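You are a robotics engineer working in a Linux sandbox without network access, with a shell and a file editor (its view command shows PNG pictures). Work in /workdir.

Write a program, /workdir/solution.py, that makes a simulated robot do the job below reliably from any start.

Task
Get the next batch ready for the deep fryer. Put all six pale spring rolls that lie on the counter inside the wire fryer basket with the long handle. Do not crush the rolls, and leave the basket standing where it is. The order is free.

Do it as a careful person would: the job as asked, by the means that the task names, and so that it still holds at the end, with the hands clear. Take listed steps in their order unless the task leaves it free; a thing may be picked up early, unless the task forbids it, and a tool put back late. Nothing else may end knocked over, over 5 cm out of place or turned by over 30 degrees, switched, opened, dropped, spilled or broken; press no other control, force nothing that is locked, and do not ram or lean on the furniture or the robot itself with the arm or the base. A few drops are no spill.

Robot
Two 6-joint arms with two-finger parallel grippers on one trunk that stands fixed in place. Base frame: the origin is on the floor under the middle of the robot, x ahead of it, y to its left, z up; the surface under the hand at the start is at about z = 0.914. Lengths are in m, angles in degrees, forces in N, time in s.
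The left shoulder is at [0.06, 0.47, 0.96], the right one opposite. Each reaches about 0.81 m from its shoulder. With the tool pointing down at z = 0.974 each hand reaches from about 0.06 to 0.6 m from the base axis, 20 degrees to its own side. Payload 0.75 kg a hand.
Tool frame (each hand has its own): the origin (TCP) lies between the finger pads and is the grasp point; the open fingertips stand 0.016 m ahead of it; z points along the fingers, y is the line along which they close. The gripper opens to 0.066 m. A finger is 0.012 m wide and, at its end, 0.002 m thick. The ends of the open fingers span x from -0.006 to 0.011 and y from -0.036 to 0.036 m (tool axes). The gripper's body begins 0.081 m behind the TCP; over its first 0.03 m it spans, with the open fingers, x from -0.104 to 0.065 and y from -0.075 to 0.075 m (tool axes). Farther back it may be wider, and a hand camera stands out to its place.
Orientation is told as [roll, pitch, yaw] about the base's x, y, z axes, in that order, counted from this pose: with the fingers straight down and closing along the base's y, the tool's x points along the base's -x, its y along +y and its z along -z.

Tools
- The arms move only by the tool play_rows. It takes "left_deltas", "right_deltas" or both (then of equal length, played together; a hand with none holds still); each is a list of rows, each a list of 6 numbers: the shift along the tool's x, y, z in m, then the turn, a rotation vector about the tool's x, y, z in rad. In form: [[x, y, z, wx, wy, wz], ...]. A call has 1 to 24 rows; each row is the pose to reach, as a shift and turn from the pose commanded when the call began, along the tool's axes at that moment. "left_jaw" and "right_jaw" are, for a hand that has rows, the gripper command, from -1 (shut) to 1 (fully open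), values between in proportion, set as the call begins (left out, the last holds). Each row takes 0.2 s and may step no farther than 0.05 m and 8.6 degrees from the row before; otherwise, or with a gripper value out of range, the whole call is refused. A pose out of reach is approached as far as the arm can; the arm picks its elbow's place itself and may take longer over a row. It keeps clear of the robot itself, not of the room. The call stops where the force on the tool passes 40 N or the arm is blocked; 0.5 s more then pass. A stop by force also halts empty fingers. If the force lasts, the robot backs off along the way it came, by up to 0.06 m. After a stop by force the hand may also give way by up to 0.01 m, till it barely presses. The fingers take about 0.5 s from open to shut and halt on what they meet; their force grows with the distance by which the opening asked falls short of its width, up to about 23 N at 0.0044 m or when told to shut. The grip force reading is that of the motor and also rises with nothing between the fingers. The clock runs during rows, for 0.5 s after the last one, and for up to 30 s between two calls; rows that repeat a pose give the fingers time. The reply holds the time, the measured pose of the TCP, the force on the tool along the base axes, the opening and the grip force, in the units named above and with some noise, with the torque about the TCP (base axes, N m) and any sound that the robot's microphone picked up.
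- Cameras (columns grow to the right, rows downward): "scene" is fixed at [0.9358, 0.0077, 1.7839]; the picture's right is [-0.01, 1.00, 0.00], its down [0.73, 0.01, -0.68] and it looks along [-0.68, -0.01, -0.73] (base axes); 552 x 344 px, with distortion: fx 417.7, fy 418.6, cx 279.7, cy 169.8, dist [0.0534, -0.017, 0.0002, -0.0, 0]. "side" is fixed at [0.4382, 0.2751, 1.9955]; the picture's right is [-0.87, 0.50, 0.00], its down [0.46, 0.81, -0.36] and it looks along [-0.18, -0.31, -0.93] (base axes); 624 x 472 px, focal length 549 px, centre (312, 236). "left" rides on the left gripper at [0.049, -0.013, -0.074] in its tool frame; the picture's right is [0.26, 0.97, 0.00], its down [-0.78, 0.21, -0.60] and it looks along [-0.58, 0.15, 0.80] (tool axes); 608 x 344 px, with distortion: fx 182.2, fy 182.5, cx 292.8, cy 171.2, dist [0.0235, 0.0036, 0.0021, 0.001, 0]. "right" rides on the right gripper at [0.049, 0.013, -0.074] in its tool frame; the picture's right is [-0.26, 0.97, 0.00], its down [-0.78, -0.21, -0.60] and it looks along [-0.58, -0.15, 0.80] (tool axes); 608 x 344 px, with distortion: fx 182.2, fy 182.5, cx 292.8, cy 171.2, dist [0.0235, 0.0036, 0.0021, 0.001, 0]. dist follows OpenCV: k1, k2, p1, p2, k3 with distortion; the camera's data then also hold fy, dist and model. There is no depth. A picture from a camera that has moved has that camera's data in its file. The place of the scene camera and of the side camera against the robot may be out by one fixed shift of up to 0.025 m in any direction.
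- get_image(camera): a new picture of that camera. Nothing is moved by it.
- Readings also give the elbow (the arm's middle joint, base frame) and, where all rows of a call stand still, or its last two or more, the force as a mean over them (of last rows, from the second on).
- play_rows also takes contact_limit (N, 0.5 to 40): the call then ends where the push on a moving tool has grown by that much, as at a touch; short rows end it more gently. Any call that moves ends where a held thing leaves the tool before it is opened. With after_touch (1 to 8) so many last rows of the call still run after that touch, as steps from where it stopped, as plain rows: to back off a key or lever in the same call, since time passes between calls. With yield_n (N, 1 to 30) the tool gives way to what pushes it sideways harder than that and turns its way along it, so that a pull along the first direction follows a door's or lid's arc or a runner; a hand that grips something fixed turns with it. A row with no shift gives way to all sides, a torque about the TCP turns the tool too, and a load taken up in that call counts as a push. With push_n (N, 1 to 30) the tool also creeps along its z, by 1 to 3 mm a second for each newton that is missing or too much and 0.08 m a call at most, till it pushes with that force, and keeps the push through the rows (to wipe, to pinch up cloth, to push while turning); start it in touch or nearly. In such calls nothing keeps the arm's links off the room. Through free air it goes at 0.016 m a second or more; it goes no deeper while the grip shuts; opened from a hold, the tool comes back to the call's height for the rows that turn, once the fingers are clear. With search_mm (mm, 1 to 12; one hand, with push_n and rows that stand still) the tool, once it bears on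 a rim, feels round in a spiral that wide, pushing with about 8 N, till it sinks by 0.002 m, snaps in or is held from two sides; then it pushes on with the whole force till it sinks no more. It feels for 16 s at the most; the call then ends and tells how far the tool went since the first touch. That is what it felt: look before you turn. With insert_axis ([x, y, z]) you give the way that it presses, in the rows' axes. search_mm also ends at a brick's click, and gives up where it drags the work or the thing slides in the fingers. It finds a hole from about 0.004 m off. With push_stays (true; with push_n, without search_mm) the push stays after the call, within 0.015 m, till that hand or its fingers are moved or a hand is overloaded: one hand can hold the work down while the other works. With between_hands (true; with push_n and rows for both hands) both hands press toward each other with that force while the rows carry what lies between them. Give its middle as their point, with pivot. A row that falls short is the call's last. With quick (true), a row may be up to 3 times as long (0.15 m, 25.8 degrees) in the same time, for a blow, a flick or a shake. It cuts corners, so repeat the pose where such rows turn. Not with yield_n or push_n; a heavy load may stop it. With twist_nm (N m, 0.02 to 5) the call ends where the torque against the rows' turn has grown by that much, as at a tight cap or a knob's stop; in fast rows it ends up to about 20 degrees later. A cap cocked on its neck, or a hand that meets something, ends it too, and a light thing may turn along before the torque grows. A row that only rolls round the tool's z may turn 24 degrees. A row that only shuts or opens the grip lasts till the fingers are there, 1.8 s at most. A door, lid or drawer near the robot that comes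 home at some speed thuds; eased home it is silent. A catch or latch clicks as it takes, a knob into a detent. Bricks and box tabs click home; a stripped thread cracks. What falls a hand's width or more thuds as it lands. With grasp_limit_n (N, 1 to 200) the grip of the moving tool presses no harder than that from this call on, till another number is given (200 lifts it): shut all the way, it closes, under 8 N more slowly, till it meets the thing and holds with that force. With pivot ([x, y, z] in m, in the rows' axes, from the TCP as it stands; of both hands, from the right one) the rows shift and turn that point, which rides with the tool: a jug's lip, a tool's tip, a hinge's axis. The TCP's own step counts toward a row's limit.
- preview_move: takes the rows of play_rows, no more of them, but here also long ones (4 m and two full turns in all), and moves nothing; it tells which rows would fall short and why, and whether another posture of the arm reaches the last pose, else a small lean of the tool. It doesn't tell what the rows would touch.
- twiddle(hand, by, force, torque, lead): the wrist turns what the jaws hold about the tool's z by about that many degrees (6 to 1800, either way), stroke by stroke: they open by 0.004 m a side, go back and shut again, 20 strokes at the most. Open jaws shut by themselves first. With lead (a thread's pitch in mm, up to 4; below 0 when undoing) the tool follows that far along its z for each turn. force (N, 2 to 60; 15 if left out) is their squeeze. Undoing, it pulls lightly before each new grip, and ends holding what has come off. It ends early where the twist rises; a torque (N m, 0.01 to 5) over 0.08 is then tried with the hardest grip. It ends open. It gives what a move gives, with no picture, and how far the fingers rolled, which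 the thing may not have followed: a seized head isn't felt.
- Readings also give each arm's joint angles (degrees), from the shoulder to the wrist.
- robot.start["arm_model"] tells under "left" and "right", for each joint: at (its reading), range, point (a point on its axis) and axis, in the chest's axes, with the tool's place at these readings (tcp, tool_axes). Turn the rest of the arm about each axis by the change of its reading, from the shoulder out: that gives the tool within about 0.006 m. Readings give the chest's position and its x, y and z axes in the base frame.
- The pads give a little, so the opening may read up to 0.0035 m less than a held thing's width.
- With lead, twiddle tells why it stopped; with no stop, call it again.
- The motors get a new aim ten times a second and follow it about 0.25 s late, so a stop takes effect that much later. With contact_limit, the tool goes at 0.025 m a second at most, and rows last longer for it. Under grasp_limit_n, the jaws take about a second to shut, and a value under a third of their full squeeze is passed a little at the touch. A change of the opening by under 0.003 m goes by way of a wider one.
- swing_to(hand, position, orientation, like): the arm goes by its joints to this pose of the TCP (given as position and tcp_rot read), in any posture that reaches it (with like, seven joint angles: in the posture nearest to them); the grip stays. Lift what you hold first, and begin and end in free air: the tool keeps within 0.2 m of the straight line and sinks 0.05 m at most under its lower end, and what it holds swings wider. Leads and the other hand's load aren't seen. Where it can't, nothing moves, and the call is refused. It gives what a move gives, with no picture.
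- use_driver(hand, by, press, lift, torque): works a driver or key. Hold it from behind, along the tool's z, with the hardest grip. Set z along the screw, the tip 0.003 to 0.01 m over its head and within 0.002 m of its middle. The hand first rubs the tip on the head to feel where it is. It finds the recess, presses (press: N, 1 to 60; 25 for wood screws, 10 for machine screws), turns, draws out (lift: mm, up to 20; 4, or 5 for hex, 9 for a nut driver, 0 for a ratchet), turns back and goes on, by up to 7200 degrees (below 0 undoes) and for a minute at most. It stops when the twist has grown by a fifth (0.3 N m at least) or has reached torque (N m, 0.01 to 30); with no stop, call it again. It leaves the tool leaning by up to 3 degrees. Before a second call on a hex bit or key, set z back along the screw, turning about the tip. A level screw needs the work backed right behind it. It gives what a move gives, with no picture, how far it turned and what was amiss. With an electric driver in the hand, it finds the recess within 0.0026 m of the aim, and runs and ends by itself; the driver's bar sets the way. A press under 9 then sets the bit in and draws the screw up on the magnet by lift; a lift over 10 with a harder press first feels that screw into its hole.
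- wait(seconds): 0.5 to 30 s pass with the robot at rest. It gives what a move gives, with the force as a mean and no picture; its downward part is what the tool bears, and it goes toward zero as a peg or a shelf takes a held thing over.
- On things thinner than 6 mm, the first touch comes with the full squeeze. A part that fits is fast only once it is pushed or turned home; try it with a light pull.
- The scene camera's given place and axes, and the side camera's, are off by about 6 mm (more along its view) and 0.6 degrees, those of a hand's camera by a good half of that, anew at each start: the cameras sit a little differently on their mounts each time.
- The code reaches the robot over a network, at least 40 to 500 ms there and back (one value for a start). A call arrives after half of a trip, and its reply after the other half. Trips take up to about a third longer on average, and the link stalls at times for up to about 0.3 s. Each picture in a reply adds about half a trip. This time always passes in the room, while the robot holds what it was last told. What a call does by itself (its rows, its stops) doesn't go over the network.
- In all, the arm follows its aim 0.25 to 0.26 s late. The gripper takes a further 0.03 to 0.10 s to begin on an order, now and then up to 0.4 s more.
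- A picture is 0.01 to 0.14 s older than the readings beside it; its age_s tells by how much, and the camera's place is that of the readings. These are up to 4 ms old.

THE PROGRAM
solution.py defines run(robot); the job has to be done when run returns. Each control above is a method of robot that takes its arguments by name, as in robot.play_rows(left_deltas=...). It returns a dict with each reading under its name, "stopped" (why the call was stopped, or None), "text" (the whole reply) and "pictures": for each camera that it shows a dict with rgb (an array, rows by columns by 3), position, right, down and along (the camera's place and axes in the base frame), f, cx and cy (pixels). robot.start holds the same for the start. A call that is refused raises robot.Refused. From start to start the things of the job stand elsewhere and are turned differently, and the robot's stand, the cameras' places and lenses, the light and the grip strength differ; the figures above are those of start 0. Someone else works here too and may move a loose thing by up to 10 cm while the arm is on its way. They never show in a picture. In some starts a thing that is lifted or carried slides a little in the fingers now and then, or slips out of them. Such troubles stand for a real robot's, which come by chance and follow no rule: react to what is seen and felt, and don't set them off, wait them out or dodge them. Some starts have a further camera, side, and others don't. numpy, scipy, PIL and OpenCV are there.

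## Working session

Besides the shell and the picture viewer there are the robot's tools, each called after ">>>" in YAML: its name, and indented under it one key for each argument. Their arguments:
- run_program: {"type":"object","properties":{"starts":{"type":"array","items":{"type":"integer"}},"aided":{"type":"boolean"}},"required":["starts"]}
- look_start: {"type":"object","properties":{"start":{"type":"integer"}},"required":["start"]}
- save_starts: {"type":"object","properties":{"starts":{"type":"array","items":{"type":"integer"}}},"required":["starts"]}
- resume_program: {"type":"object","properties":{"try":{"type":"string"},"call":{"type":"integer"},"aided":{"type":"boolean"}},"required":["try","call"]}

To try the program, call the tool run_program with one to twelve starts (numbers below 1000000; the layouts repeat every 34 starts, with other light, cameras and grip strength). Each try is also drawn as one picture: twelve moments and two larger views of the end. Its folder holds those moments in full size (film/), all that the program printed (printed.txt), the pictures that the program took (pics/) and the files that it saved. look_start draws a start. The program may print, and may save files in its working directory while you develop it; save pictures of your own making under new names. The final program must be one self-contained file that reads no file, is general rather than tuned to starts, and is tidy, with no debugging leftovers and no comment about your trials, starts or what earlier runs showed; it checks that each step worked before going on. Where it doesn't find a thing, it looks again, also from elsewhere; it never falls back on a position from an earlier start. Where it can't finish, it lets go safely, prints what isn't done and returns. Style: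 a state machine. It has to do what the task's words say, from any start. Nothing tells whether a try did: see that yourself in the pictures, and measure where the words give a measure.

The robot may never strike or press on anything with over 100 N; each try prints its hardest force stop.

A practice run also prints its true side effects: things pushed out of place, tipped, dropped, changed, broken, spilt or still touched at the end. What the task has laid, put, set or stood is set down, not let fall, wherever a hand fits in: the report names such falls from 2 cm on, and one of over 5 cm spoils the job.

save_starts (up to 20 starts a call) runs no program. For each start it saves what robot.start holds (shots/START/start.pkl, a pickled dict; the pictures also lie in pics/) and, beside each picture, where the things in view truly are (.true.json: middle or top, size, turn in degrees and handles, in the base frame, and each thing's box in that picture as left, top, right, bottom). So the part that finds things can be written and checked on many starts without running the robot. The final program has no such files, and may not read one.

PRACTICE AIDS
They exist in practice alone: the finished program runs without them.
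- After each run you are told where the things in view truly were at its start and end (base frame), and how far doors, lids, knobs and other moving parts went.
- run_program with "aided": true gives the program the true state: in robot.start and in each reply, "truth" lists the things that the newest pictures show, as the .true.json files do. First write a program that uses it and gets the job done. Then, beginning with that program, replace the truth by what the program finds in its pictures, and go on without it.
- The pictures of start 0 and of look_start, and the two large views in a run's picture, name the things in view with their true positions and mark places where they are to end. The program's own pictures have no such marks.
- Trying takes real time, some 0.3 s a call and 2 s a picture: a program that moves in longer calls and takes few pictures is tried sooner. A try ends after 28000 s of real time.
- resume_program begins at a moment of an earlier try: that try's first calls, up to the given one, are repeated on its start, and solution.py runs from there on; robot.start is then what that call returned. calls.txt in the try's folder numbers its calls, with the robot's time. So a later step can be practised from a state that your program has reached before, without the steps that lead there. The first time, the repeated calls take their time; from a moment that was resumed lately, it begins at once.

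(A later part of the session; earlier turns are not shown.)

```bash
cd /workdir; ls; ls dev; cat dev/vision.py
```

```text
dev
pics
runs
shots
solution.py
start0
basket_meas.py
c.png
c0.png
c1.png
c18.png
c19.png
c2.png
c8.png
fit0.pkl
fit18.pkl
fit8.pkl
gprof.py
head.py
lib.py
m_left.png
m_right.png
o1.txt
o2.txt
plan.py
s0.png
s1.png
s2.png
sets.pkl
sheet.py
t_feas.py
t_fit.py
t_fric.py
t_model.py
t_model2.py
t_model3.py
t_sim.py
t_train.py
vision.py
import cv2
import numpy as np
from scipy.interpolate import RegularGridInterpolator
from scipy.spatial.transform import Rotation

COUNTER_Z = 0.914
ROLL_LENGTH, ROLL_WIDTH, ROLL_HEIGHT = 0.098, 0.030, 0.024
ROLL_Z = COUNTER_Z + ROLL_HEIGHT / 2
HALF = np.array([0.112, 0.087])
RIM_H, FLOOR_H = 0.105, 0.004
GRIP_FROM, GRIP_TO, GRIP_H = 0.21, 0.318, 0.153


def turn(axis, degrees):
    return Rotation.from_euler(axis, degrees, degrees=True).as_matrix()


def sample(image, uv, outside=0.0):
    """Bilinear values of an image at pixel places uv[..., 2]."""
    flat = np.ascontiguousarray(uv, np.float32).reshape(-1, 2)
    count = len(flat)
    flat = np.vstack([flat, np.zeros((-count % 1024, 2), np.float32)]).reshape(-1, 1024, 2)
    values = cv2.remap(image, flat, None, cv2.INTER_LINEAR,
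                       borderMode=cv2.BORDER_CONSTANT, borderValue=(outside,) * 4)
    return values.reshape((-1,) + image.shape[2:])[:count].reshape(uv.shape[:-1] + image.shape[2:])


def blur(image, sigma):
    return cv2.GaussianBlur(image, (0, 0), sigma)


class View:
    """A picture, its camera, and how light and how yellow each pixel is against the counter."""

    def __init__(self, picture):
        self.position = np.array(picture["position"], float)
        self.axes = np.array([picture["right"], picture["down"], picture["along"]], float)
        self.focal = np.array([picture["f"], picture.get("fy", picture["f"])], float)
        self.centre = np.array([picture["cx"], picture["cy"]], float)
        self.dist = np.array(picture.get("dist", np.zeros(5)), float)
        log = np.log(blur(picture["rgb"].astype(np.float32), 0.7) + 4)
        light = (log[..., 0] + log[..., 1]) / 2
        yellow = light - log[..., 2]
        level = np.percentile(light, 85)
        bright = (light > level - 0.35) & (yellow < 0.6)
        counts, edges = np.histogram(yellow[bright], np.arange(-0.3, 0.6, 0.01))
        tint = edges[np.argmax(np.convolve(counts, [1, 2, 3, 2, 1], "same"))] + 0.005
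        bare = ((light > level - 0.6) & (np.abs(yellow - tint + 0.02) < 0.07)).astype(np.float32)
        weight = blur(bare, 22) + 0.01
        self.yellow = yellow - (blur(bare * yellow, 22) + 0.01 * tint) / weight
        self.light = light - (blur(bare * light, 22) + 0.01 * level) / weight
        self.yellow, self.light = self.yellow.astype(np.float32), self.light.astype(np.float32)
        dark = cv2.morphologyEx((self.light < -1.3).astype(np.uint8), cv2.MORPH_OPEN, np.ones((5, 5)))
        self.open = 1 - cv2.dilate(dark, np.ones((5, 5))).astype(np.float32)
        self.cues = np.dstack([np.clip(self.light, -1.4, 0.3), np.clip(self.yellow, -0.03, 0.45),
                               np.ones_like(self.open)]) * self.open[..., None]

    def pixels(self, local):
        """Pixel places of points given in the camera's own axes."""
        depth = np.maximum(local[..., 2], 1e-3)
        x, y = np.clip(local[..., 0] / depth, -3, 3), np.clip(local[..., 1] / depth, -3, 3)
        k1, k2, p1, p2, k3 = self.dist
        r2 = x * x + y * y
        gain = 1 + r2 * (k1 + r2 * (k2 + r2 * k3))
        gain = np.maximum(gain, 0.8)
        u = x * gain + 2 * p1 * x * y + p2 * (r2 + 2 * x * x)
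        v = y * gain + p1 * (r2 + 2 * y * y) + 2 * p2 * x * y
        return np.stack([u, v], -1) * self.focal + self.centre

    def project(self, points):
        return self.pixels((points - self.position) @ self.axes.T)


def plane(xs, ys, z):
    x, y = np.meshgrid(xs, ys, indexing="ij")
    return np.stack([x, y, np.full_like(x, z)], -1)


def basket_wires():
    """Pieces of the basket's frame: their ends, the side where the mesh is, and their kind."""
    pieces = []

    def add(a, b, inward, kind, parts):
        marks = np.linspace(a, b, parts + 1)
        pieces.extend((marks[k:k + 2], inward, kind) for k in range(parts))

    corners = HALF * [(1, 1), (1, -1), (-1, -1), (-1, 1), (1, 1)]
    for a, b in zip(corners, corners[1:]):
        add([*a, RIM_H], [*b, RIM_H], [0, 0, -1], 0, 4)
        add([*a, 0.002], [*b, 0.002], [*-(a + b), 0], 1, 4)
        add([*a, 0.005], [*a, RIM_H - 0.005], [*-a, 0], 2, 2)
    for side in (-1, 1):
        add([0.116, 0.025 * side, 0.07], [0.116, 0.025 * side, 0.14], [0, side, 0], 3, 1)
        add([0.122, 0.025 * side, 0.146], [0.18, 0.025 * side, 0.15], [0, side, 0], 3, 1)
    return [np.array(column) for column in zip(*pieces)]


WIRE_ENDS, WIRE_INWARD, WIRE_KIND = basket_wires()
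WIRE_CUES = np.array([[-3.0, 36, 10, 6.7, 3.6, -1.9, 1.1, 4.0, -1.9],
                      [-3.1, 50, 44, 12, -1.3, -0.3, 3.1, -1.5, 1.9],
                      [-2.3, 7, 3, 11, -2.4, -3.8, -0.5, 1.2, 0.3],
                      [-2.7, 0, 6, 1.4, 8, -8, -1.5, 3.0, -1.0]])


def wire_cues(view, rotation, origin, reach):
    """Per piece and per half pixel to its side: the signs of a wire there, and how much is in sight."""
    ends = WIRE_ENDS @ rotation.T + origin
    middle = ends.mean(1)
    uv = view.pixels(ends[:, :1] + (ends[:, 1:] - ends[:, :1]) * np.linspace(0.04, 0.96, 20)[:, None])
    run = uv[:, -1] - uv[:, 0]
    length = np.linalg.norm(run, axis=1) + 1e-6
    facing = np.sign(np.sum(np.cross(middle, ends[:, 1] - ends[:, 0]) * (WIRE_INWARD @ rotation.T), 1))
    normal = run[:, ::-1] * [-1, 1] * (facing / length)[:, None]
    pad = 30
    offsets = np.arange(-2 * reach - pad, 2 * reach + pad + 1) / 2
    values = sample(view.cues, uv[:, :, None] + normal[:, None, None] * offsets[:, None])
    rough = np.abs(np.diff(values[..., 0], axis=1)).mean(1)
    sums = np.cumsum(np.dstack([rough, values.mean(1)]), 1)
    half = np.round(0.004 * view.focal[0] / np.maximum(middle[:, 2:], 0.01) - 0.5).clip(1, 7).astype(int)
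    at, piece = pad + np.arange(4 * reach + 1), np.arange(len(uv))[:, None]

    def window(first, last):
        total = sums[piece, at + last] - sums[piece, at + first - 1]
        return np.moveaxis(total[..., :3] / np.maximum(total[..., 3:], 1e-3), -1, 0), total[..., 3] / (last - first + 1)

    far = half + np.maximum(3 * half, 6)
    (on, a), (inner, b), (outer, c) = window(-half, half), window(half + 1, far), window(-far, -half - 1)
    out_step, in_step = on - outer, on - inner
    rough = np.log(np.array([on[0], inner[0], outer[0]]) + 0.008)
    cues = np.stack([np.ones_like(a), out_step[2], in_step[2], np.abs(out_step[1]), np.abs(in_step[1]),
                     out_step[1] + in_step[1], outer[1] - inner[1], rough[1] - rough[0], rough[1] - rough[2]], -1)
    seen = np.clip(np.minimum(np.minimum(a, b), c) * 2.5 - 1, 0, 1)
    seen *= (np.minimum(length / 14, 1) * (ends[:, :, 2].min(1) > 0.04))[:, None]
    return cues, seen, normal


def wire_lines(view, rotation, origin):
    """Pixel ends of the pieces, for a basket pose in the camera's axes."""
    return view.pixels(WIRE_ENDS @ rotation.T + origin)


def wire_strength(view, rotation, origin, reach):
    cues, seen, normal = wire_cues(view, rotation, origin, reach)
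    odds = (cues * WIRE_CUES[WIRE_KIND, None]).sum(-1)
    strength = np.tanh(np.logaddexp(0, odds + 1) / 3) * seen
    return strength.astype(np.float32), seen[:, 2 * reach], normal


def fit_basket(views, poses, spread, start, stages, rng):
    """The parameters for which the basket's frame lies best on the wires that the views show.

    poses(parameters) gives the basket's pose in each camera's axes; spread is how far the
    parameters may be from zero; each stage searches so many pixels to the side of the wires.
    Returns the parameters and, for each view, how much wire was found and how much is in sight.
    """
    best = np.array(start, float) / spread
    for reach in stages:
        now = poses(best * spread)
        strength, seen, normal = zip(*(wire_strength(v, *p, reach) for v, p in zip(views, now)))
        strength, normal = np.vstack(strength), np.vstack(normal)

        def places(x):
            return np.vstack([wire_lines(v, *p).mean(1) for v, p in zip(views, poses(x * spread))])

        here = places(best)
        slope = np.stack([((places(best + 0.01 * e) - here) * normal).sum(1) * 100 for e in np.eye(len(best))])
        slope *= strength.max(1) > 0
        shown = max(np.count_nonzero(strength.max(1)), 1)
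        cover = np.linalg.inv(np.eye(len(best)) + slope @ slope.T * len(best) / shown / (0.5 * reach) ** 2)
        step, piece = np.zeros(len(best)), np.arange(len(strength))
        for soft in np.geomspace(reach / 5, max(reach / 20, 0.3), 10):
            curves = cv2.dilate(strength, np.ones((1, 2 * int(soft) + 1)))
            curves = cv2.GaussianBlur(curves, (0, 1), 1.5 * soft)
            trials = rng.multivariate_normal(step, cover, 2000, method="cholesky")
            index = np.clip(np.round(2 * (trials @ slope + reach)), 0, 4 * reach).astype(int)
            score = curves[piece, index].sum(1) - 0.15 * np.square(trials + best).sum(1)
            elite = trials[np.argsort(-score)[:100]] - step
            cover = 0.3 * cover + 0.7 * elite.T @ elite / len(elite)
            step = step + elite.mean(0)
        best = best + step
    marks = [wire_strength(v, *p, 1) for v, p in zip(views, poses(best * spread))]
    return best * spread, np.array([m[0].max(1).sum() for m in marks]), np.array([m[1].sum() for m in marks])
```

```bash
cd /workdir; cat dev/plan.py
```

```text
from vision import *

UPPER_ARM, FOREARM, HAND = 0.3059, 0.300, 0.1997
SHOULDER = {"left": np.array([0.06, 0.47, 0.96]), "right": np.array([0.06, -0.47, 0.96])}
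MAX_REACH = 0.592
PINCH = np.array([0.002, 0.0, 0.007])
UP = np.array([0.0, 0.0, 1.0])
FULL_OPENING, RELEASE_OPENING = 0.066, 0.042
STAND_OFF = 0.075
REST_H = FLOOR_H + ROLL_HEIGHT / 2
SPINE = np.linspace(-0.04, 0.04, 9)


def joints_of(side, position, frame):
    """Joint angles (degrees) for tool poses, and how far the wrist is from the shoulder."""
    wrist = position - HAND * frame[..., 2] - SHOULDER[side]
    reach = np.linalg.norm(wrist, axis=-1)
    swing = np.arctan2(wrist[..., 1], wrist[..., 0])
    lean = np.arccos(wrist[..., 2] / reach)
    upper = lean - np.arccos(np.clip((UPPER_ARM**2 + reach**2 - FOREARM**2) / (2 * UPPER_ARM * reach), -1, 1))
    fore = lean + np.arccos(np.clip((FOREARM**2 + reach**2 - UPPER_ARM**2) / (2 * FOREARM * reach), -1, 1))
    rest = np.swapaxes(Rotation.from_euler("ZY", np.stack([swing, fore], -1)).as_matrix(), -1, -2) @ frame
    angles = [swing, upper, fore - upper, np.arctan2(rest[..., 1, 2], rest[..., 0, 2]),
              np.arccos(np.clip(rest[..., 2, 2], -1, 1)), np.arctan2(rest[..., 2, 1], -rest[..., 2, 0])]
    return np.degrees(np.stack(angles, -1)), reach


def pose_of(side, joints):
    """Tool position and axes for joint angles."""
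    q = np.radians(joints)
    upper = Rotation.from_euler("ZY", q[..., :2]).as_matrix()
    fore = Rotation.from_euler("ZY", np.stack([q[..., 0], q[..., 1] + q[..., 2]], -1)).as_matrix()
    frame = fore @ Rotation.from_euler("ZYZ", q[..., 3:]).as_matrix()
    return SHOULDER[side] + UPPER_ARM * upper[..., 2] + FOREARM * fore[..., 2] + HAND * frame[..., 2], frame


def over(value, limit):
    return np.maximum(value - limit, 0)


class Kinematics:
    """Turns an arm's joint readings into the pose that its tool truly has, and back."""

    # Joint zeros (degrees), shift at the rest pose (m), shift (m) and turn (rad) of the hand camera.
    SPREAD = np.array([0.9] * 3 + [2.5] * 3 + [0.003] * 3 + [0.003] * 3 + [0.006] * 3)

    def __init__(self, side, rest, errors=np.zeros(15)):
        self.side, self.rest, self.errors = side, rest, errors
        self.shift = errors[6:9] + pose_of(side, rest)[0] - pose_of(side, rest + errors[:6])[0]

    def pose(self, joints):
        position, frame = pose_of(self.side, joints + self.errors[:6])
        return position + self.shift, frame

    def joints(self, position, frame):
        joints, reach = joints_of(self.side, position - self.shift, frame)
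        return joints - self.errors[:6], reach

    def strain(self, position, frame):
        """Zero for poses that the arm takes with ease, and growing beyond them."""
        q, reach = self.joints(position, frame)
        angles = (over(np.abs(q[..., 3]), 75) + over(q[..., 4], 118) + over(-q[..., 4], -22)
                  + over(np.abs(q[..., 5]), 155) + over(q[..., 1], 76))
        return over(reach, MAX_REACH) + over(-reach, -0.25) + 0.001 * angles


def hand_points(side, opening):
    """Points that outline the gripper, in the tool frame; the first four are the fingertips' corners."""
    fingers = [[0.002 + k * half_x, sign * (opening / 2 + thick), z]
               for z, half_x, thick in ((0.016, 0.006, 0.003), (0.002, 0.011, 0.009), (-0.012, 0.016, 0.015),
                                        (-0.026, 0.021, 0.021), (-0.04, 0.026, 0.027), (-0.055, 0.03, 0.028))
               for sign in (-1, 1) for k in (-1, 1)]
    rail = [[x, y, z] for x in (-0.028, 0.028) for y in np.linspace(-0.075, 0.075, 9) for z in (-0.072, -0.095)]
    rail += [[0, y, z] for y in (-0.075, 0.075) for z in (-0.072, -0.095)]
    lens = [0.053, -0.013 if side == "left" else 0.013, -0.08] + 0.012 * np.vstack([np.eye(3), -np.eye(3)])
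    block = [[x, y, z] for x, z in ((-0.1, -0.093), (-0.08, -0.102), (-0.06, -0.11), (-0.109, -0.114))
             for y in (-0.023, 0.023)]
    wrist = [[x, y, z] for x in (-0.03, 0.028) for y in (-0.028, 0.028) for z in (-0.112, -0.13, -0.15, -0.175, -0.2)]
    return np.vstack([fingers, rail, lens, block, wrist])


def carry(points, position, frame):
    """Tool-frame points in the base frame, for one or many poses."""
    return points @ np.swapaxes(frame, -1, -2) + position[..., None, :]


def grip_frame(heading, slope, twist, pitch):
    """Tool axes, and the roll's direction, for a roll that points along heading and dips by slope.

    The tool is turned about the roll by twist and leans along it by pitch (all in degrees).
    """
    heading, slope, twist, pitch = np.broadcast_arrays(heading, slope, twist, pitch)
    roll = Rotation.from_euler("ZYX", np.stack([heading, slope, twist], -1), degrees=True).as_matrix()
    lean = Rotation.from_euler("y", -pitch[..., None], degrees=True).as_matrix()
    return roll @ lean * [-1, 1, -1], roll[..., 0]


class Basket:
    """Where the basket stands; its own x axis points to the handle."""

    def __init__(self, x, y, heading):
        self.origin, self.heading, self.axes = np.array([x, y, COUNTER_Z]), heading, turn("z", heading)

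    def local(self, points):
        return (points - self.origin) @ self.axes

    def world(self, points):
        return points @ self.axes.T + self.origin

    def inside(self, points):
        return (np.abs(self.local(points)[..., :2]) < HALF).all(-1)

    def gap(self, points):
        """How far points are from its walls and its handle."""
        x, y, z = np.moveaxis(self.local(points).astype(np.float32), -1, 0)
        y = np.abs(y)
        du, dv = np.abs(x) - float(HALF[0]), y - float(HALF[1])
        flat = over(du, 0) ** 2 + over(dv, 0) ** 2 + np.minimum(np.maximum(du, dv), 0) ** 2
        wall = np.sqrt(flat + over(z, RIM_H) ** 2) - 0.003
        handle = over(np.abs(x - 0.217), 0.103) ** 2 + over(y, 0.027) ** 2 + over(np.abs(z - 0.125), 0.037) ** 2
        hooks = over(np.abs(x - 0.128), 0.014) ** 2 + over(y, 0.056) ** 2 + over(np.abs(z - 0.07), 0.02) ** 2
        return np.minimum(wall, np.sqrt(np.minimum(handle, hooks)))


class Roll:
    """A roll's middle and the direction that it lies along."""

    def __init__(self, centre, heading, score=1.0):
        self.centre, self.heading, self.score = np.array(centre, float), float(heading), score
        self.along = np.array([np.cos(np.radians(heading)), np.sin(np.radians(heading)), 0.0])

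    def distance(self, points):
        """Level distance of points from its axis."""
        offset = points[..., :2] - self.centre[:2]
        along = np.clip(offset @ self.along[:2], -0.036, 0.036)
        return np.linalg.norm(offset - along[..., None] * self.along[:2], axis=-1)

    def top(self, points):
        """Height of its upper side at these places, or zero beside it."""
        share = 1 - (self.distance(points) / (ROLL_WIDTH / 2)) ** 2
        return np.where(share > 0, self.centre[2] + ROLL_HEIGHT / 2 * np.sqrt(np.abs(share)), 0)


class Pile:
    """What lies in the basket, as maps of its top and of the height at which a further roll would bear on it."""

    STEP = 0.003

    def __init__(self, basket, rolls):
        self.basket = basket
        cells = basket.world(plane(np.arange(-50, 51) * self.STEP, np.arange(-50, 51) * self.STEP, 0))
        self.surface = np.full(cells.shape[:2], COUNTER_Z + FLOOR_H)
        self.bearing = np.full(cells.shape[:2], COUNTER_Z + REST_H)
        for roll in rolls:
            share = over(1 - (roll.distance(cells) / ROLL_WIDTH) ** 2, 0)
            self.bearing = np.maximum(self.bearing, (share > 0) * (roll.centre[2] + ROLL_HEIGHT * np.sqrt(share)))
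            self.surface = np.maximum(self.surface, roll.top(cells))

    def read(self, chart, points):
        index = np.clip(np.round(self.basket.local(points)[..., :2] / self.STEP).astype(int) + 50, 0, 100)
        return chart[index[..., 0], index[..., 1]]

    def rest_height(self, centre, along):
        """The lowest height that a roll let go here may settle at."""
        level = along * [1, 1, 0] / np.linalg.norm(along[..., :2], axis=-1, keepdims=True)
        aside = np.cross(UP, level)[..., None, :] * np.linspace(-0.024, 0.024, 7)[:, None]
        spine = (centre[..., None, :] + aside)[..., None, :] + level[..., None, None, :] * SPINE[:, None]
        heights = self.read(self.bearing, spine)
        walled = (np.abs(self.basket.local(spine[..., 4, :])[..., :2]) > HALF - 0.014).any(-1)
        walled[..., 3] = False
        return ((heights[..., :4].max(-1) + heights[..., 5:].max(-1)) / 2 + walled).min(-1)


def minimise(cost, low, high, rng, seeds=None):
    """Search a box for the lowest cost: many random trials, of which the best are improved."""
    low, high = np.array(low, float), np.array(high, float)
    trials = rng.uniform(low, high, (5000, len(low)))
    if seeds is not None:
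        trials[:len(seeds)] = np.clip(seeds, low, high)
    costs = cost(trials)
    for rounds, keep in ((np.geomspace(0.1, 0.025, 12), 32), (np.geomspace(0.04, 0.003, 30), 6)):
        order = np.argsort(costs)[:keep]
        trials, costs = trials[order], costs[order]
        for size in rounds:
            steps = rng.normal(size=(keep, 640 // keep, len(low))) * rng.uniform(0.2, 1.3, (keep, 640 // keep, 1))
            near = np.clip(trials[:, None] + steps * size * (high - low), low, high)
            near[:, 0] = trials
            values = cost(near.reshape(-1, len(low))).reshape(keep, -1)
            trials, costs = near[np.arange(keep), values.argmin(1)], values.min(1)
    return trials[costs.argmin()], costs.min()


class GraspPlanner:
    """Ways to take one roll from the counter: [end, twist, opening, pitch, offset along the roll]."""

    PITCHES, OFFSETS = np.arange(-35, 51, 5.0), np.arange(-0.028, 0.0281, 0.007)

    def __init__(self, arm, roll, basket, ground):
        self.arm, self.roll, self.basket, self.ground = arm, roll, basket, ground

    def pose(self, x):
        end, twist, opening, pitch, offset = np.moveaxis(x, -1, 0)
        frame, along = grip_frame(self.roll.heading + 180 * end, 0, twist, pitch)
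        position = self.roll.centre - offset[..., None] * along - frame @ PINCH
        return position, frame

    def judge(self, x):
        """Cost of each way, and its clearance from the basket."""
        position, frame = self.pose(x)
        twist, opening, pitch, offset = x[:, 1:].T
        shut, spread = hand_points(self.arm.side, 0), hand_points(self.arm.side, 1)
        points = carry(shut + (spread - shut) * opening[:, None, None], position, frame)
        back = -frame[..., 2]
        dip = over(self.roll.centre[2] - 0.01 - points[:, :4, 2].min(1), 0)
        gap = np.min([self.basket.gap(points + back[:, None] * d).min(1) for d in (0, 0.025, 0.05, STAND_OFF)], 0)
        strain = self.arm.strain(position, frame) + self.arm.strain(position + back * STAND_OFF, frame)
        cost = 20 * strain + 0.5 * over(-gap, -0.014) + 6 * over(-gap, -0.007)
        cost += 3 * over(COUNTER_Z + 0.012 - dip - points[:, 24:, 2].min(1), 0)
        cost += 0.5 * over(self.ground(points[:, :8]) - points[:, :8, 2], 0).max(1)
        cost += 0.012 * (twist / 20) ** 2 + 0.002 * (pitch / 40) ** 2 + 0.003 * (offset / 0.028) ** 2
        return cost + 0.15 * (FULL_OPENING - opening), gap

    def options(self, pitches, offsets):
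        axes = [[0, 1], np.arange(-32, 33, 4.0), [0.044, 0.052, 0.062], pitches, offsets]
        x = np.stack(np.meshgrid(*axes, indexing="ij"), -1).reshape(-1, len(pitches) * len(offsets), 5)
        cost, gap = np.array([self.judge(part) for part in x]).transpose(1, 0, 2)
        best, column = cost.argmin(0), np.arange(x.shape[1])
        return x[best, column], cost[best, column], gap[best, column]

    def cost_of_holds(self):
        """The cost of the best way for any pitch and offset, as a function."""
        table = self.options(self.PITCHES, self.OFFSETS)[1].reshape(len(self.PITCHES), -1)
        return RegularGridInterpolator((self.PITCHES, self.OFFSETS), table, bounds_error=False, fill_value=None)


class SetDownPlanner:
    """Ways to lay a held roll in the basket: [u, v, heading, slope, twist, lift, pitch, offset]."""

    LOW, HIGH = [-0.095, -0.07, -200, -55, -50, 0.003], [0.095, 0.07, 200, 40, 50, 0.04]

    def __init__(self, arm, basket, contents, pinch=PINCH):
        self.arm, self.basket, self.pile, self.pinch = arm, basket, Pile(basket, contents), pinch
        self.points = hand_points(arm.side, RELEASE_OPENING)

    def pose(self, x):
        u, v, heading, slope, twist, lift, pitch, offset = x.T
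        frame, along = grip_frame(heading + self.basket.heading, slope, twist, pitch)
        centre = self.basket.world(np.stack([u, v, 0 * u], -1))
        spine = centre[:, None] + along[:, None] * SPINE[:, None] * 1.15
        centre[:, 2] += (self.pile.read(self.pile.bearing, spine) - spine[..., 2]).max(1) + lift
        return centre - offset[:, None] * along - frame @ self.pinch, frame, centre, along

    def judge(self, x):
        """Cost of each way, its clearance from the basket, how far the roll's middle sinks, the arm's strain."""
        position, frame, centre, along = self.pose(x)
        points = carry(self.points, position, frame)
        gap = self.basket.gap(points).min(1)
        for rise in (0.03, 0.06):
            gap = np.minimum(gap, self.basket.gap(self.raised(points, position, rise)).min(1))
        strain = self.arm.strain(position, frame)
        lying = along @ self.basket.axes
        ends = (np.abs(x[:, :2]) + np.abs(lying[:, :2]) * 0.045 + 0.016 - HALF).max(1)
        rest = self.pile.rest_height(centre, along)
        fall = centre[:, 2] - rest
        pinched = over(self.pile.read(self.pile.surface, points[:, :8]) + 0.003 - points[:, :8, 2], 0).max(1)
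        cost = 20 * strain + 0.8 * over(-gap, -0.018) + 4 * over(-gap, -0.011) + 20 * over(-gap, -0.006)
        cost += 0.6 * over(ends, -0.016) + 5 * over(ends, -0.009) + 3 * pinched
        cost += 0.8 * over(fall, 0.005) + 1.5 * over(fall, 0.013) + 0.4 * x[:, 5] + 0.003 * (x[:, 3] / 20) ** 2
        cost += 0.35 * (rest - COUNTER_Z - REST_H) + 1.5 * over(rest, COUNTER_Z + REST_H + 0.026)
        cost += 0.1 * (0.095 - x[:, 0]) + 0.012 * np.abs(lying[:, 0])
        return cost, gap, fall, strain

    def raised(self, points, position, rise):
        """The points after the arm has risen at the shoulder."""
        out = position - SHOULDER[self.arm.side]
        axis = np.cross(out, UP)
        swing = Rotation.from_rotvec(axis * rise / np.square(axis).sum(-1, keepdims=True)).as_matrix()
        return (points - SHOULDER[self.arm.side]) @ np.swapaxes(swing, -1, -2) + SHOULDER[self.arm.side]

    def search(self, holds_low, holds_high, hold_cost, rng, seeds=None):
        return minimise(lambda x: self.judge(x)[0] + hold_cost(x[:, 6:]),
                        self.LOW + list(holds_low), self.HIGH + list(holds_high), rng, seeds)
```

```bash
cd /workdir; cat dev/lib.py; cat dev/head.py; cat dev/t_sim.py; cat dev/t_fit.py
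```

```text
import pickle, json, glob, numpy as np, cv2
from scipy.spatial.transform import Rotation as Rot
def load(i): return pickle.load(open(f'/workdir/shots/{i}/start.pkl','rb'))
def truth(i):
    th={}
    for f in glob.glob(f'/workdir/shots/{i}/pics/*.true.json'):
        for t in json.load(open(f))['things']:
            th[(t['name'],tuple(t.get('centre',t.get('top',[]))))]=t
    return list(th.values())
def proj(p,P,dR=None,dt=None):
    R=np.array([p['right'],p['down'],p['along']],float); c=np.array(p['position'],float)
    if dR is not None: R=R@dR.T
    if dt is not None: c=c+dt
    q=(np.asarray(P,float)-c)@R.T
    x=q[...,0]/q[...,2]; y=q[...,1]/q[...,2]
    d=p.get('dist',[0]*5); r2=x*x+y*y; k=1+d[0]*r2+d[1]*r2*r2+d[4]*r2**3
    xd=x*k+2*d[2]*x*y+d[3]*(r2+2*x*x); yd=y*k+d[2]*(r2+2*y*y)+2*d[3]*x*y
    return np.stack([p['f']*xd+p['cx'],p.get('fy',p['f'])*yd+p['cy']],-1)
def crop(p,box,k):
    im=p['rgb'][box[1]:box[3],box[0]:box[2],::-1]
    return cv2.resize(im,None,fx=k,fy=k,interpolation=cv2.INTER_CUBIC)
def basket_T(i):
    b=[t for t in truth(i) if t['name']=='fryer basket' and 'top' in t][0]
    a=np.radians(b['yaw']-90); R=np.array([[np.cos(a),-np.sin(a),0],[np.sin(a),np.cos(a),0],[0,0,1]])
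    return R,np.array([b['top'][0],b['top'][1],0.914])
def basket_lines():
    L=[]
    C=[(1,1),(1,-1),(-1,-1),(-1,1),(1,1)]
    for a,b in zip(C,C[1:]):
        for z in (0.105,0.002): L.append(([a[0]*.112,a[1]*.087,z],[b[0]*.112,b[1]*.087,z]))
        L.append(([a[0]*.112,a[1]*.087,0],[a[0]*.112,a[1]*.087,.105]))
    L.append(([.21,0,.152],[.32,0,.154]))
    return np.array(L)
def draw_lines(im,p,L,R,t,col=(0,255,0),k=1,**kw):
    for a,b in L:
        P=(a+(b-a)*np.linspace(0,1,12)[:,None])@R.T+t
        if ((P-p['position'])@p['along']).min()<0.02: continue
        uv=(proj(p,P,**kw)+.5)*k-.5
        if np.abs(uv).max()<5000: cv2.polylines(im,[np.round(uv*8).astype(np.int32)],False,col,1,cv2.LINE_AA,3)
def tile(ims,cols):
    h=max(i.shape[0] for i in ims);w=max(i.shape[1] for i in ims)
    S=np.zeros((-(-len(ims)//cols)*h,cols*w,3),np.uint8)
    for k,im in enumerate(ims): S[k//cols*h:k//cols*h+im.shape[0],k%cols*w:k%cols*w+im.shape[1]]=im
    return S
import pickle, numpy as np
from scipy.spatial.transform import Rotation as Rot
R0=np.diag([-1.,1,-1])
def rpy(R): return Rot.from_matrix(R@R0).as_euler('xyz',degrees=True).tolist()
def mat(r): return Rot.from_euler('xyz',r,degrees=True).as_matrix()@R0
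def rot(ax,d): return Rot.from_euler(ax,d,degrees=True).as_matrix()
class Arm:
    def __init__(s,robot,side):
        s.robot=robot; s.side=side; s.r=robot.start
        s.p,s.R=s.meas()
    def meas(s): return np.array(s.r[s.side+'_position']),mat(s.r[s.side+'_tcp_rot'])
    def go(s,p,R,step=0.04,turn=7,hold=1,jaw=None,**kw):
        p=np.array(p,float)
        while True:
            d=s.R.T@(p-s.p); w=Rot.from_matrix(s.R.T@R).as_rotvec()
            n=max(1,int(np.ceil(max(np.linalg.norm(d)/step,np.degrees(np.linalg.norm(w))/turn))))
            m=min(n,24-hold)
            rows=[list(np.r_[d,w]*k/n) for k in range(1,m+1)]
            if m==n: rows+= [rows[-1]]*hold
            a={s.side+'_deltas':rows}
            if jaw is not None: a[s.side+'_jaw']=jaw
            s.r=s.robot.play_rows(**a,**kw)
            s.p=s.p+s.R@d*m/n; s.R=s.R@Rot.from_rotvec(w*m/n).as_matrix()
            if s.r['stopped']:
                print('STOP',s.r['text']); s.p,s.R=s.meas(); return s.r
            if m==n: return s.r
    def err(s):
        p,R=s.meas(); return np.round((p-s.p)*1000,1),np.round(np.degrees(Rot.from_matrix(R@s.R.T).as_rotvec()),1)
SH={'left':np.array([0.06,0.47,0.96]),'right':np.array([0.06,-0.47,0.96])}
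def wd(side,p,R): return np.linalg.norm(p-0.1997*R[:,2]-SH[side])
def pose(side,p,tilt,spin=0):
    d=np.array(p)-SH[side]; az=np.degrees(np.arctan2(d[1],d[0]))
    return rot('z',az)@rot('y',-tilt)@rot('z',spin)@R0
def ik(side,p,R):
    w=p-0.1997*R[:,2]-SH[side]; az=np.arctan2(w[1],w[0]); r=np.hypot(w[0],w[1]); d=np.linalg.norm(w); u,f=0.3059,0.3
    e=np.arctan2(r,w[2]); a1=e-np.arccos(np.clip((u*u+d*d-f*f)/(2*u*d),-1,1)); a2=e+np.arccos(np.clip((f*f+d*d-u*u)/(2*f*d),-1,1))
    F=Rot.from_euler('ZY',[az,a2]).as_matrix()
    a,b,c=Rot.from_matrix(F.T@R).as_euler('ZYZ')
    if abs(a)>np.pi/2+0.6: a,b,c=a-np.sign(a)*np.pi,-b,c-np.sign(c)*np.pi
    return np.degrees([az,a1,a2-a1,a,b,c])
def fk(side,q):
    q=np.radians(q); U=Rot.from_euler('ZY',[q[0],q[1]]).as_matrix(); F=Rot.from_euler('ZY',[q[0],q[1]+q[2]]).as_matrix()
    R=F@Rot.from_euler('ZYZ',q[3:]).as_matrix()
    return SH[side]+0.3059*U[:,2]+0.3*F[:,2]+0.1997*R[:,2],R
import sys,time; sys.path.insert(0,'dev')
from lib import *
from plan import *
np.set_printoptions(precision=0,suppress=True,linewidth=200)
ids=[int(a) for a in sys.argv[2:]] or range(34)
ims=[]
for i in ids:
    rng=np.random.default_rng(0); t0=time.time()
    T=truth(i); b=[t for t in T if t['name']=='fryer basket' and 'top' in t][0]; B=Basket(*b['top'][:2],b['yaw']-90)
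    rolls=[Roll([*t['centre'][:2],ROLL_Z],t['yaw']) for t in T if t['name']=='spring roll']
    K={s:Kinematics(s,joints_of(s,np.array([.3,SHOULDER[s][1],1.158]),np.diag([-1.,1,-1]))[0]) for s in SHOULDER}
    D={s:np.linalg.norm((B.origin-SHOULDER[s])[:2]) for s in K}
    sd=lambda r:'left' if r.centre[1]>B.origin[1] else 'right'
    rolls.sort(key=lambda r:(-D[sd(r)],-B.gap(r.centre+SPINE[:,None]*r.along).min()))
    done=[]; line=[]; im=np.full((260,210,3),255,np.uint8); cv2.rectangle(im,(105-87,140-112),(105+87,140+112),(0,0,0))
    for n,r in enumerate(rolls):
        rest=rolls[n+1:]; s=sd(r)
        G=GraspPlanner(K[s],r,B,lambda P:np.max([0*P[...,0]]+[o.top(P) for o in rest],0))
        S=SetDownPlanner(K[s],B,done)
        x,c=S.search([-35,-.028],[50,.028],G.cost_of_holds(),rng)
        g,gc,gg=[a[0] for a in G.options([x[6]],[x[7]])]
        _,gap,fall,strain=[a[0] for a in S.judge(x[None])]; p,F,ce,al=S.pose(x[None]); ce=ce[0].copy(); ce[2]-=fall
        done.append(Roll(ce,x[2]+B.heading))
        flag=('!' if gg<0.007 or gc>0.05 else '')
        line.append('%s p%d t%d%s|f%d g%d sl%d%s'%(s[0],x[6],abs(g[1]),flag and '!(%d,%d)'%(gg*1e3,gc*1e3),fall*1e3,gap*1e3,x[3],' STRAIN' if strain>0.002 else ''))
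        d=np.array([np.sin(np.radians(x[2])),np.cos(np.radians(x[2]))])*35; c=np.array([105-x[1]*1e3,140-x[0]*1e3])
        for col,w in (((0,0,0),30),((255,200,150) if s=='left' else (150,200,255),27)): cv2.line(im,tuple((c-d).astype(int)),tuple((c+d).astype(int)),col,w)
        cv2.putText(im,str(n),tuple(c.astype(int)+[-4,4]),0,.4,(0,0,0))
    cv2.putText(im,str(i),(5,15),0,.5,(0,0,0)); ims.append(im)
    print(i,'%.2f %.2f'%(D['left'],D['right']),'  '.join(line),'%.0fs'%(time.time()-t0),flush=True)
cv2.imwrite(sys.argv[1],tile(ims,9))
import sys,time; sys.path.insert(0,'dev')
from lib import *
from vision import *
def fit_hand(view,tcp,Rb,tb,rng,sp=0.012):
    def poses(x):
        E=Rotation.from_rotvec(x[:3]).as_matrix().T
        return [(view.axes@E@Rb, view.axes@(E@(tb-x[3:]-tcp)+tcp-view.position))]
    prior=np.r_[[0.05]*3,sp,sp,0.008]
    c=[fit_basket([view],poses,prior,rng.normal(size=6)*prior*0.6*(k>0),(40,16,8,4,3) if k<3 else (20,10,5,3),rng) for k in range(5)]
    b=max(c,key=lambda c:c[1][0])[0]
    c+=[fit_basket([view],poses,prior,b+rng.normal(size=6)*prior*0.15,(10,5,3),rng) for k in range(4)]
    x,f,s=max(c,key=lambda c:c[1][0])
    R,t=poses(x)[0]
    return x,f[0],s[0],(view.axes.T@R,view.axes.T@t+view.position),[round(k[1][0],1) for k in c]
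if __name__=='__main__':
  for i in (0,8,18):
    log=pickle.load(open(f'runs/006_start{i}/log.pkl','rb')); R,t=basket_T(i)
    ims=[];out=[]
    for e in log:
        p=e['pics'][e['side']]; v=View(p); t0=time.time()
        x,f,s,(Rf,tf),al=fit_hand(v,np.array(e['read'][e['side']+'_position']),R,t,np.random.default_rng(0))
        if i==0: print(i,e['side'],e['tag'].ljust(3),np.round(np.degrees(x[:3]),1),np.round(x[3:]*1000,1),'%.1f/%.1f'%(f,s),*al,'%.1fs'%(time.time()-t0))
        im=p['rgb'][:,:,::-1].copy(); draw_lines(im,p,basket_lines(),Rf,tf); ims.append(im[:230]); out.append((x,f,s))
    cv2.imwrite(f'dev/c{i}.png',tile(ims[10:22],3)); pickle.dump(out,open(f'dev/fit{i}.pkl','wb'))
```

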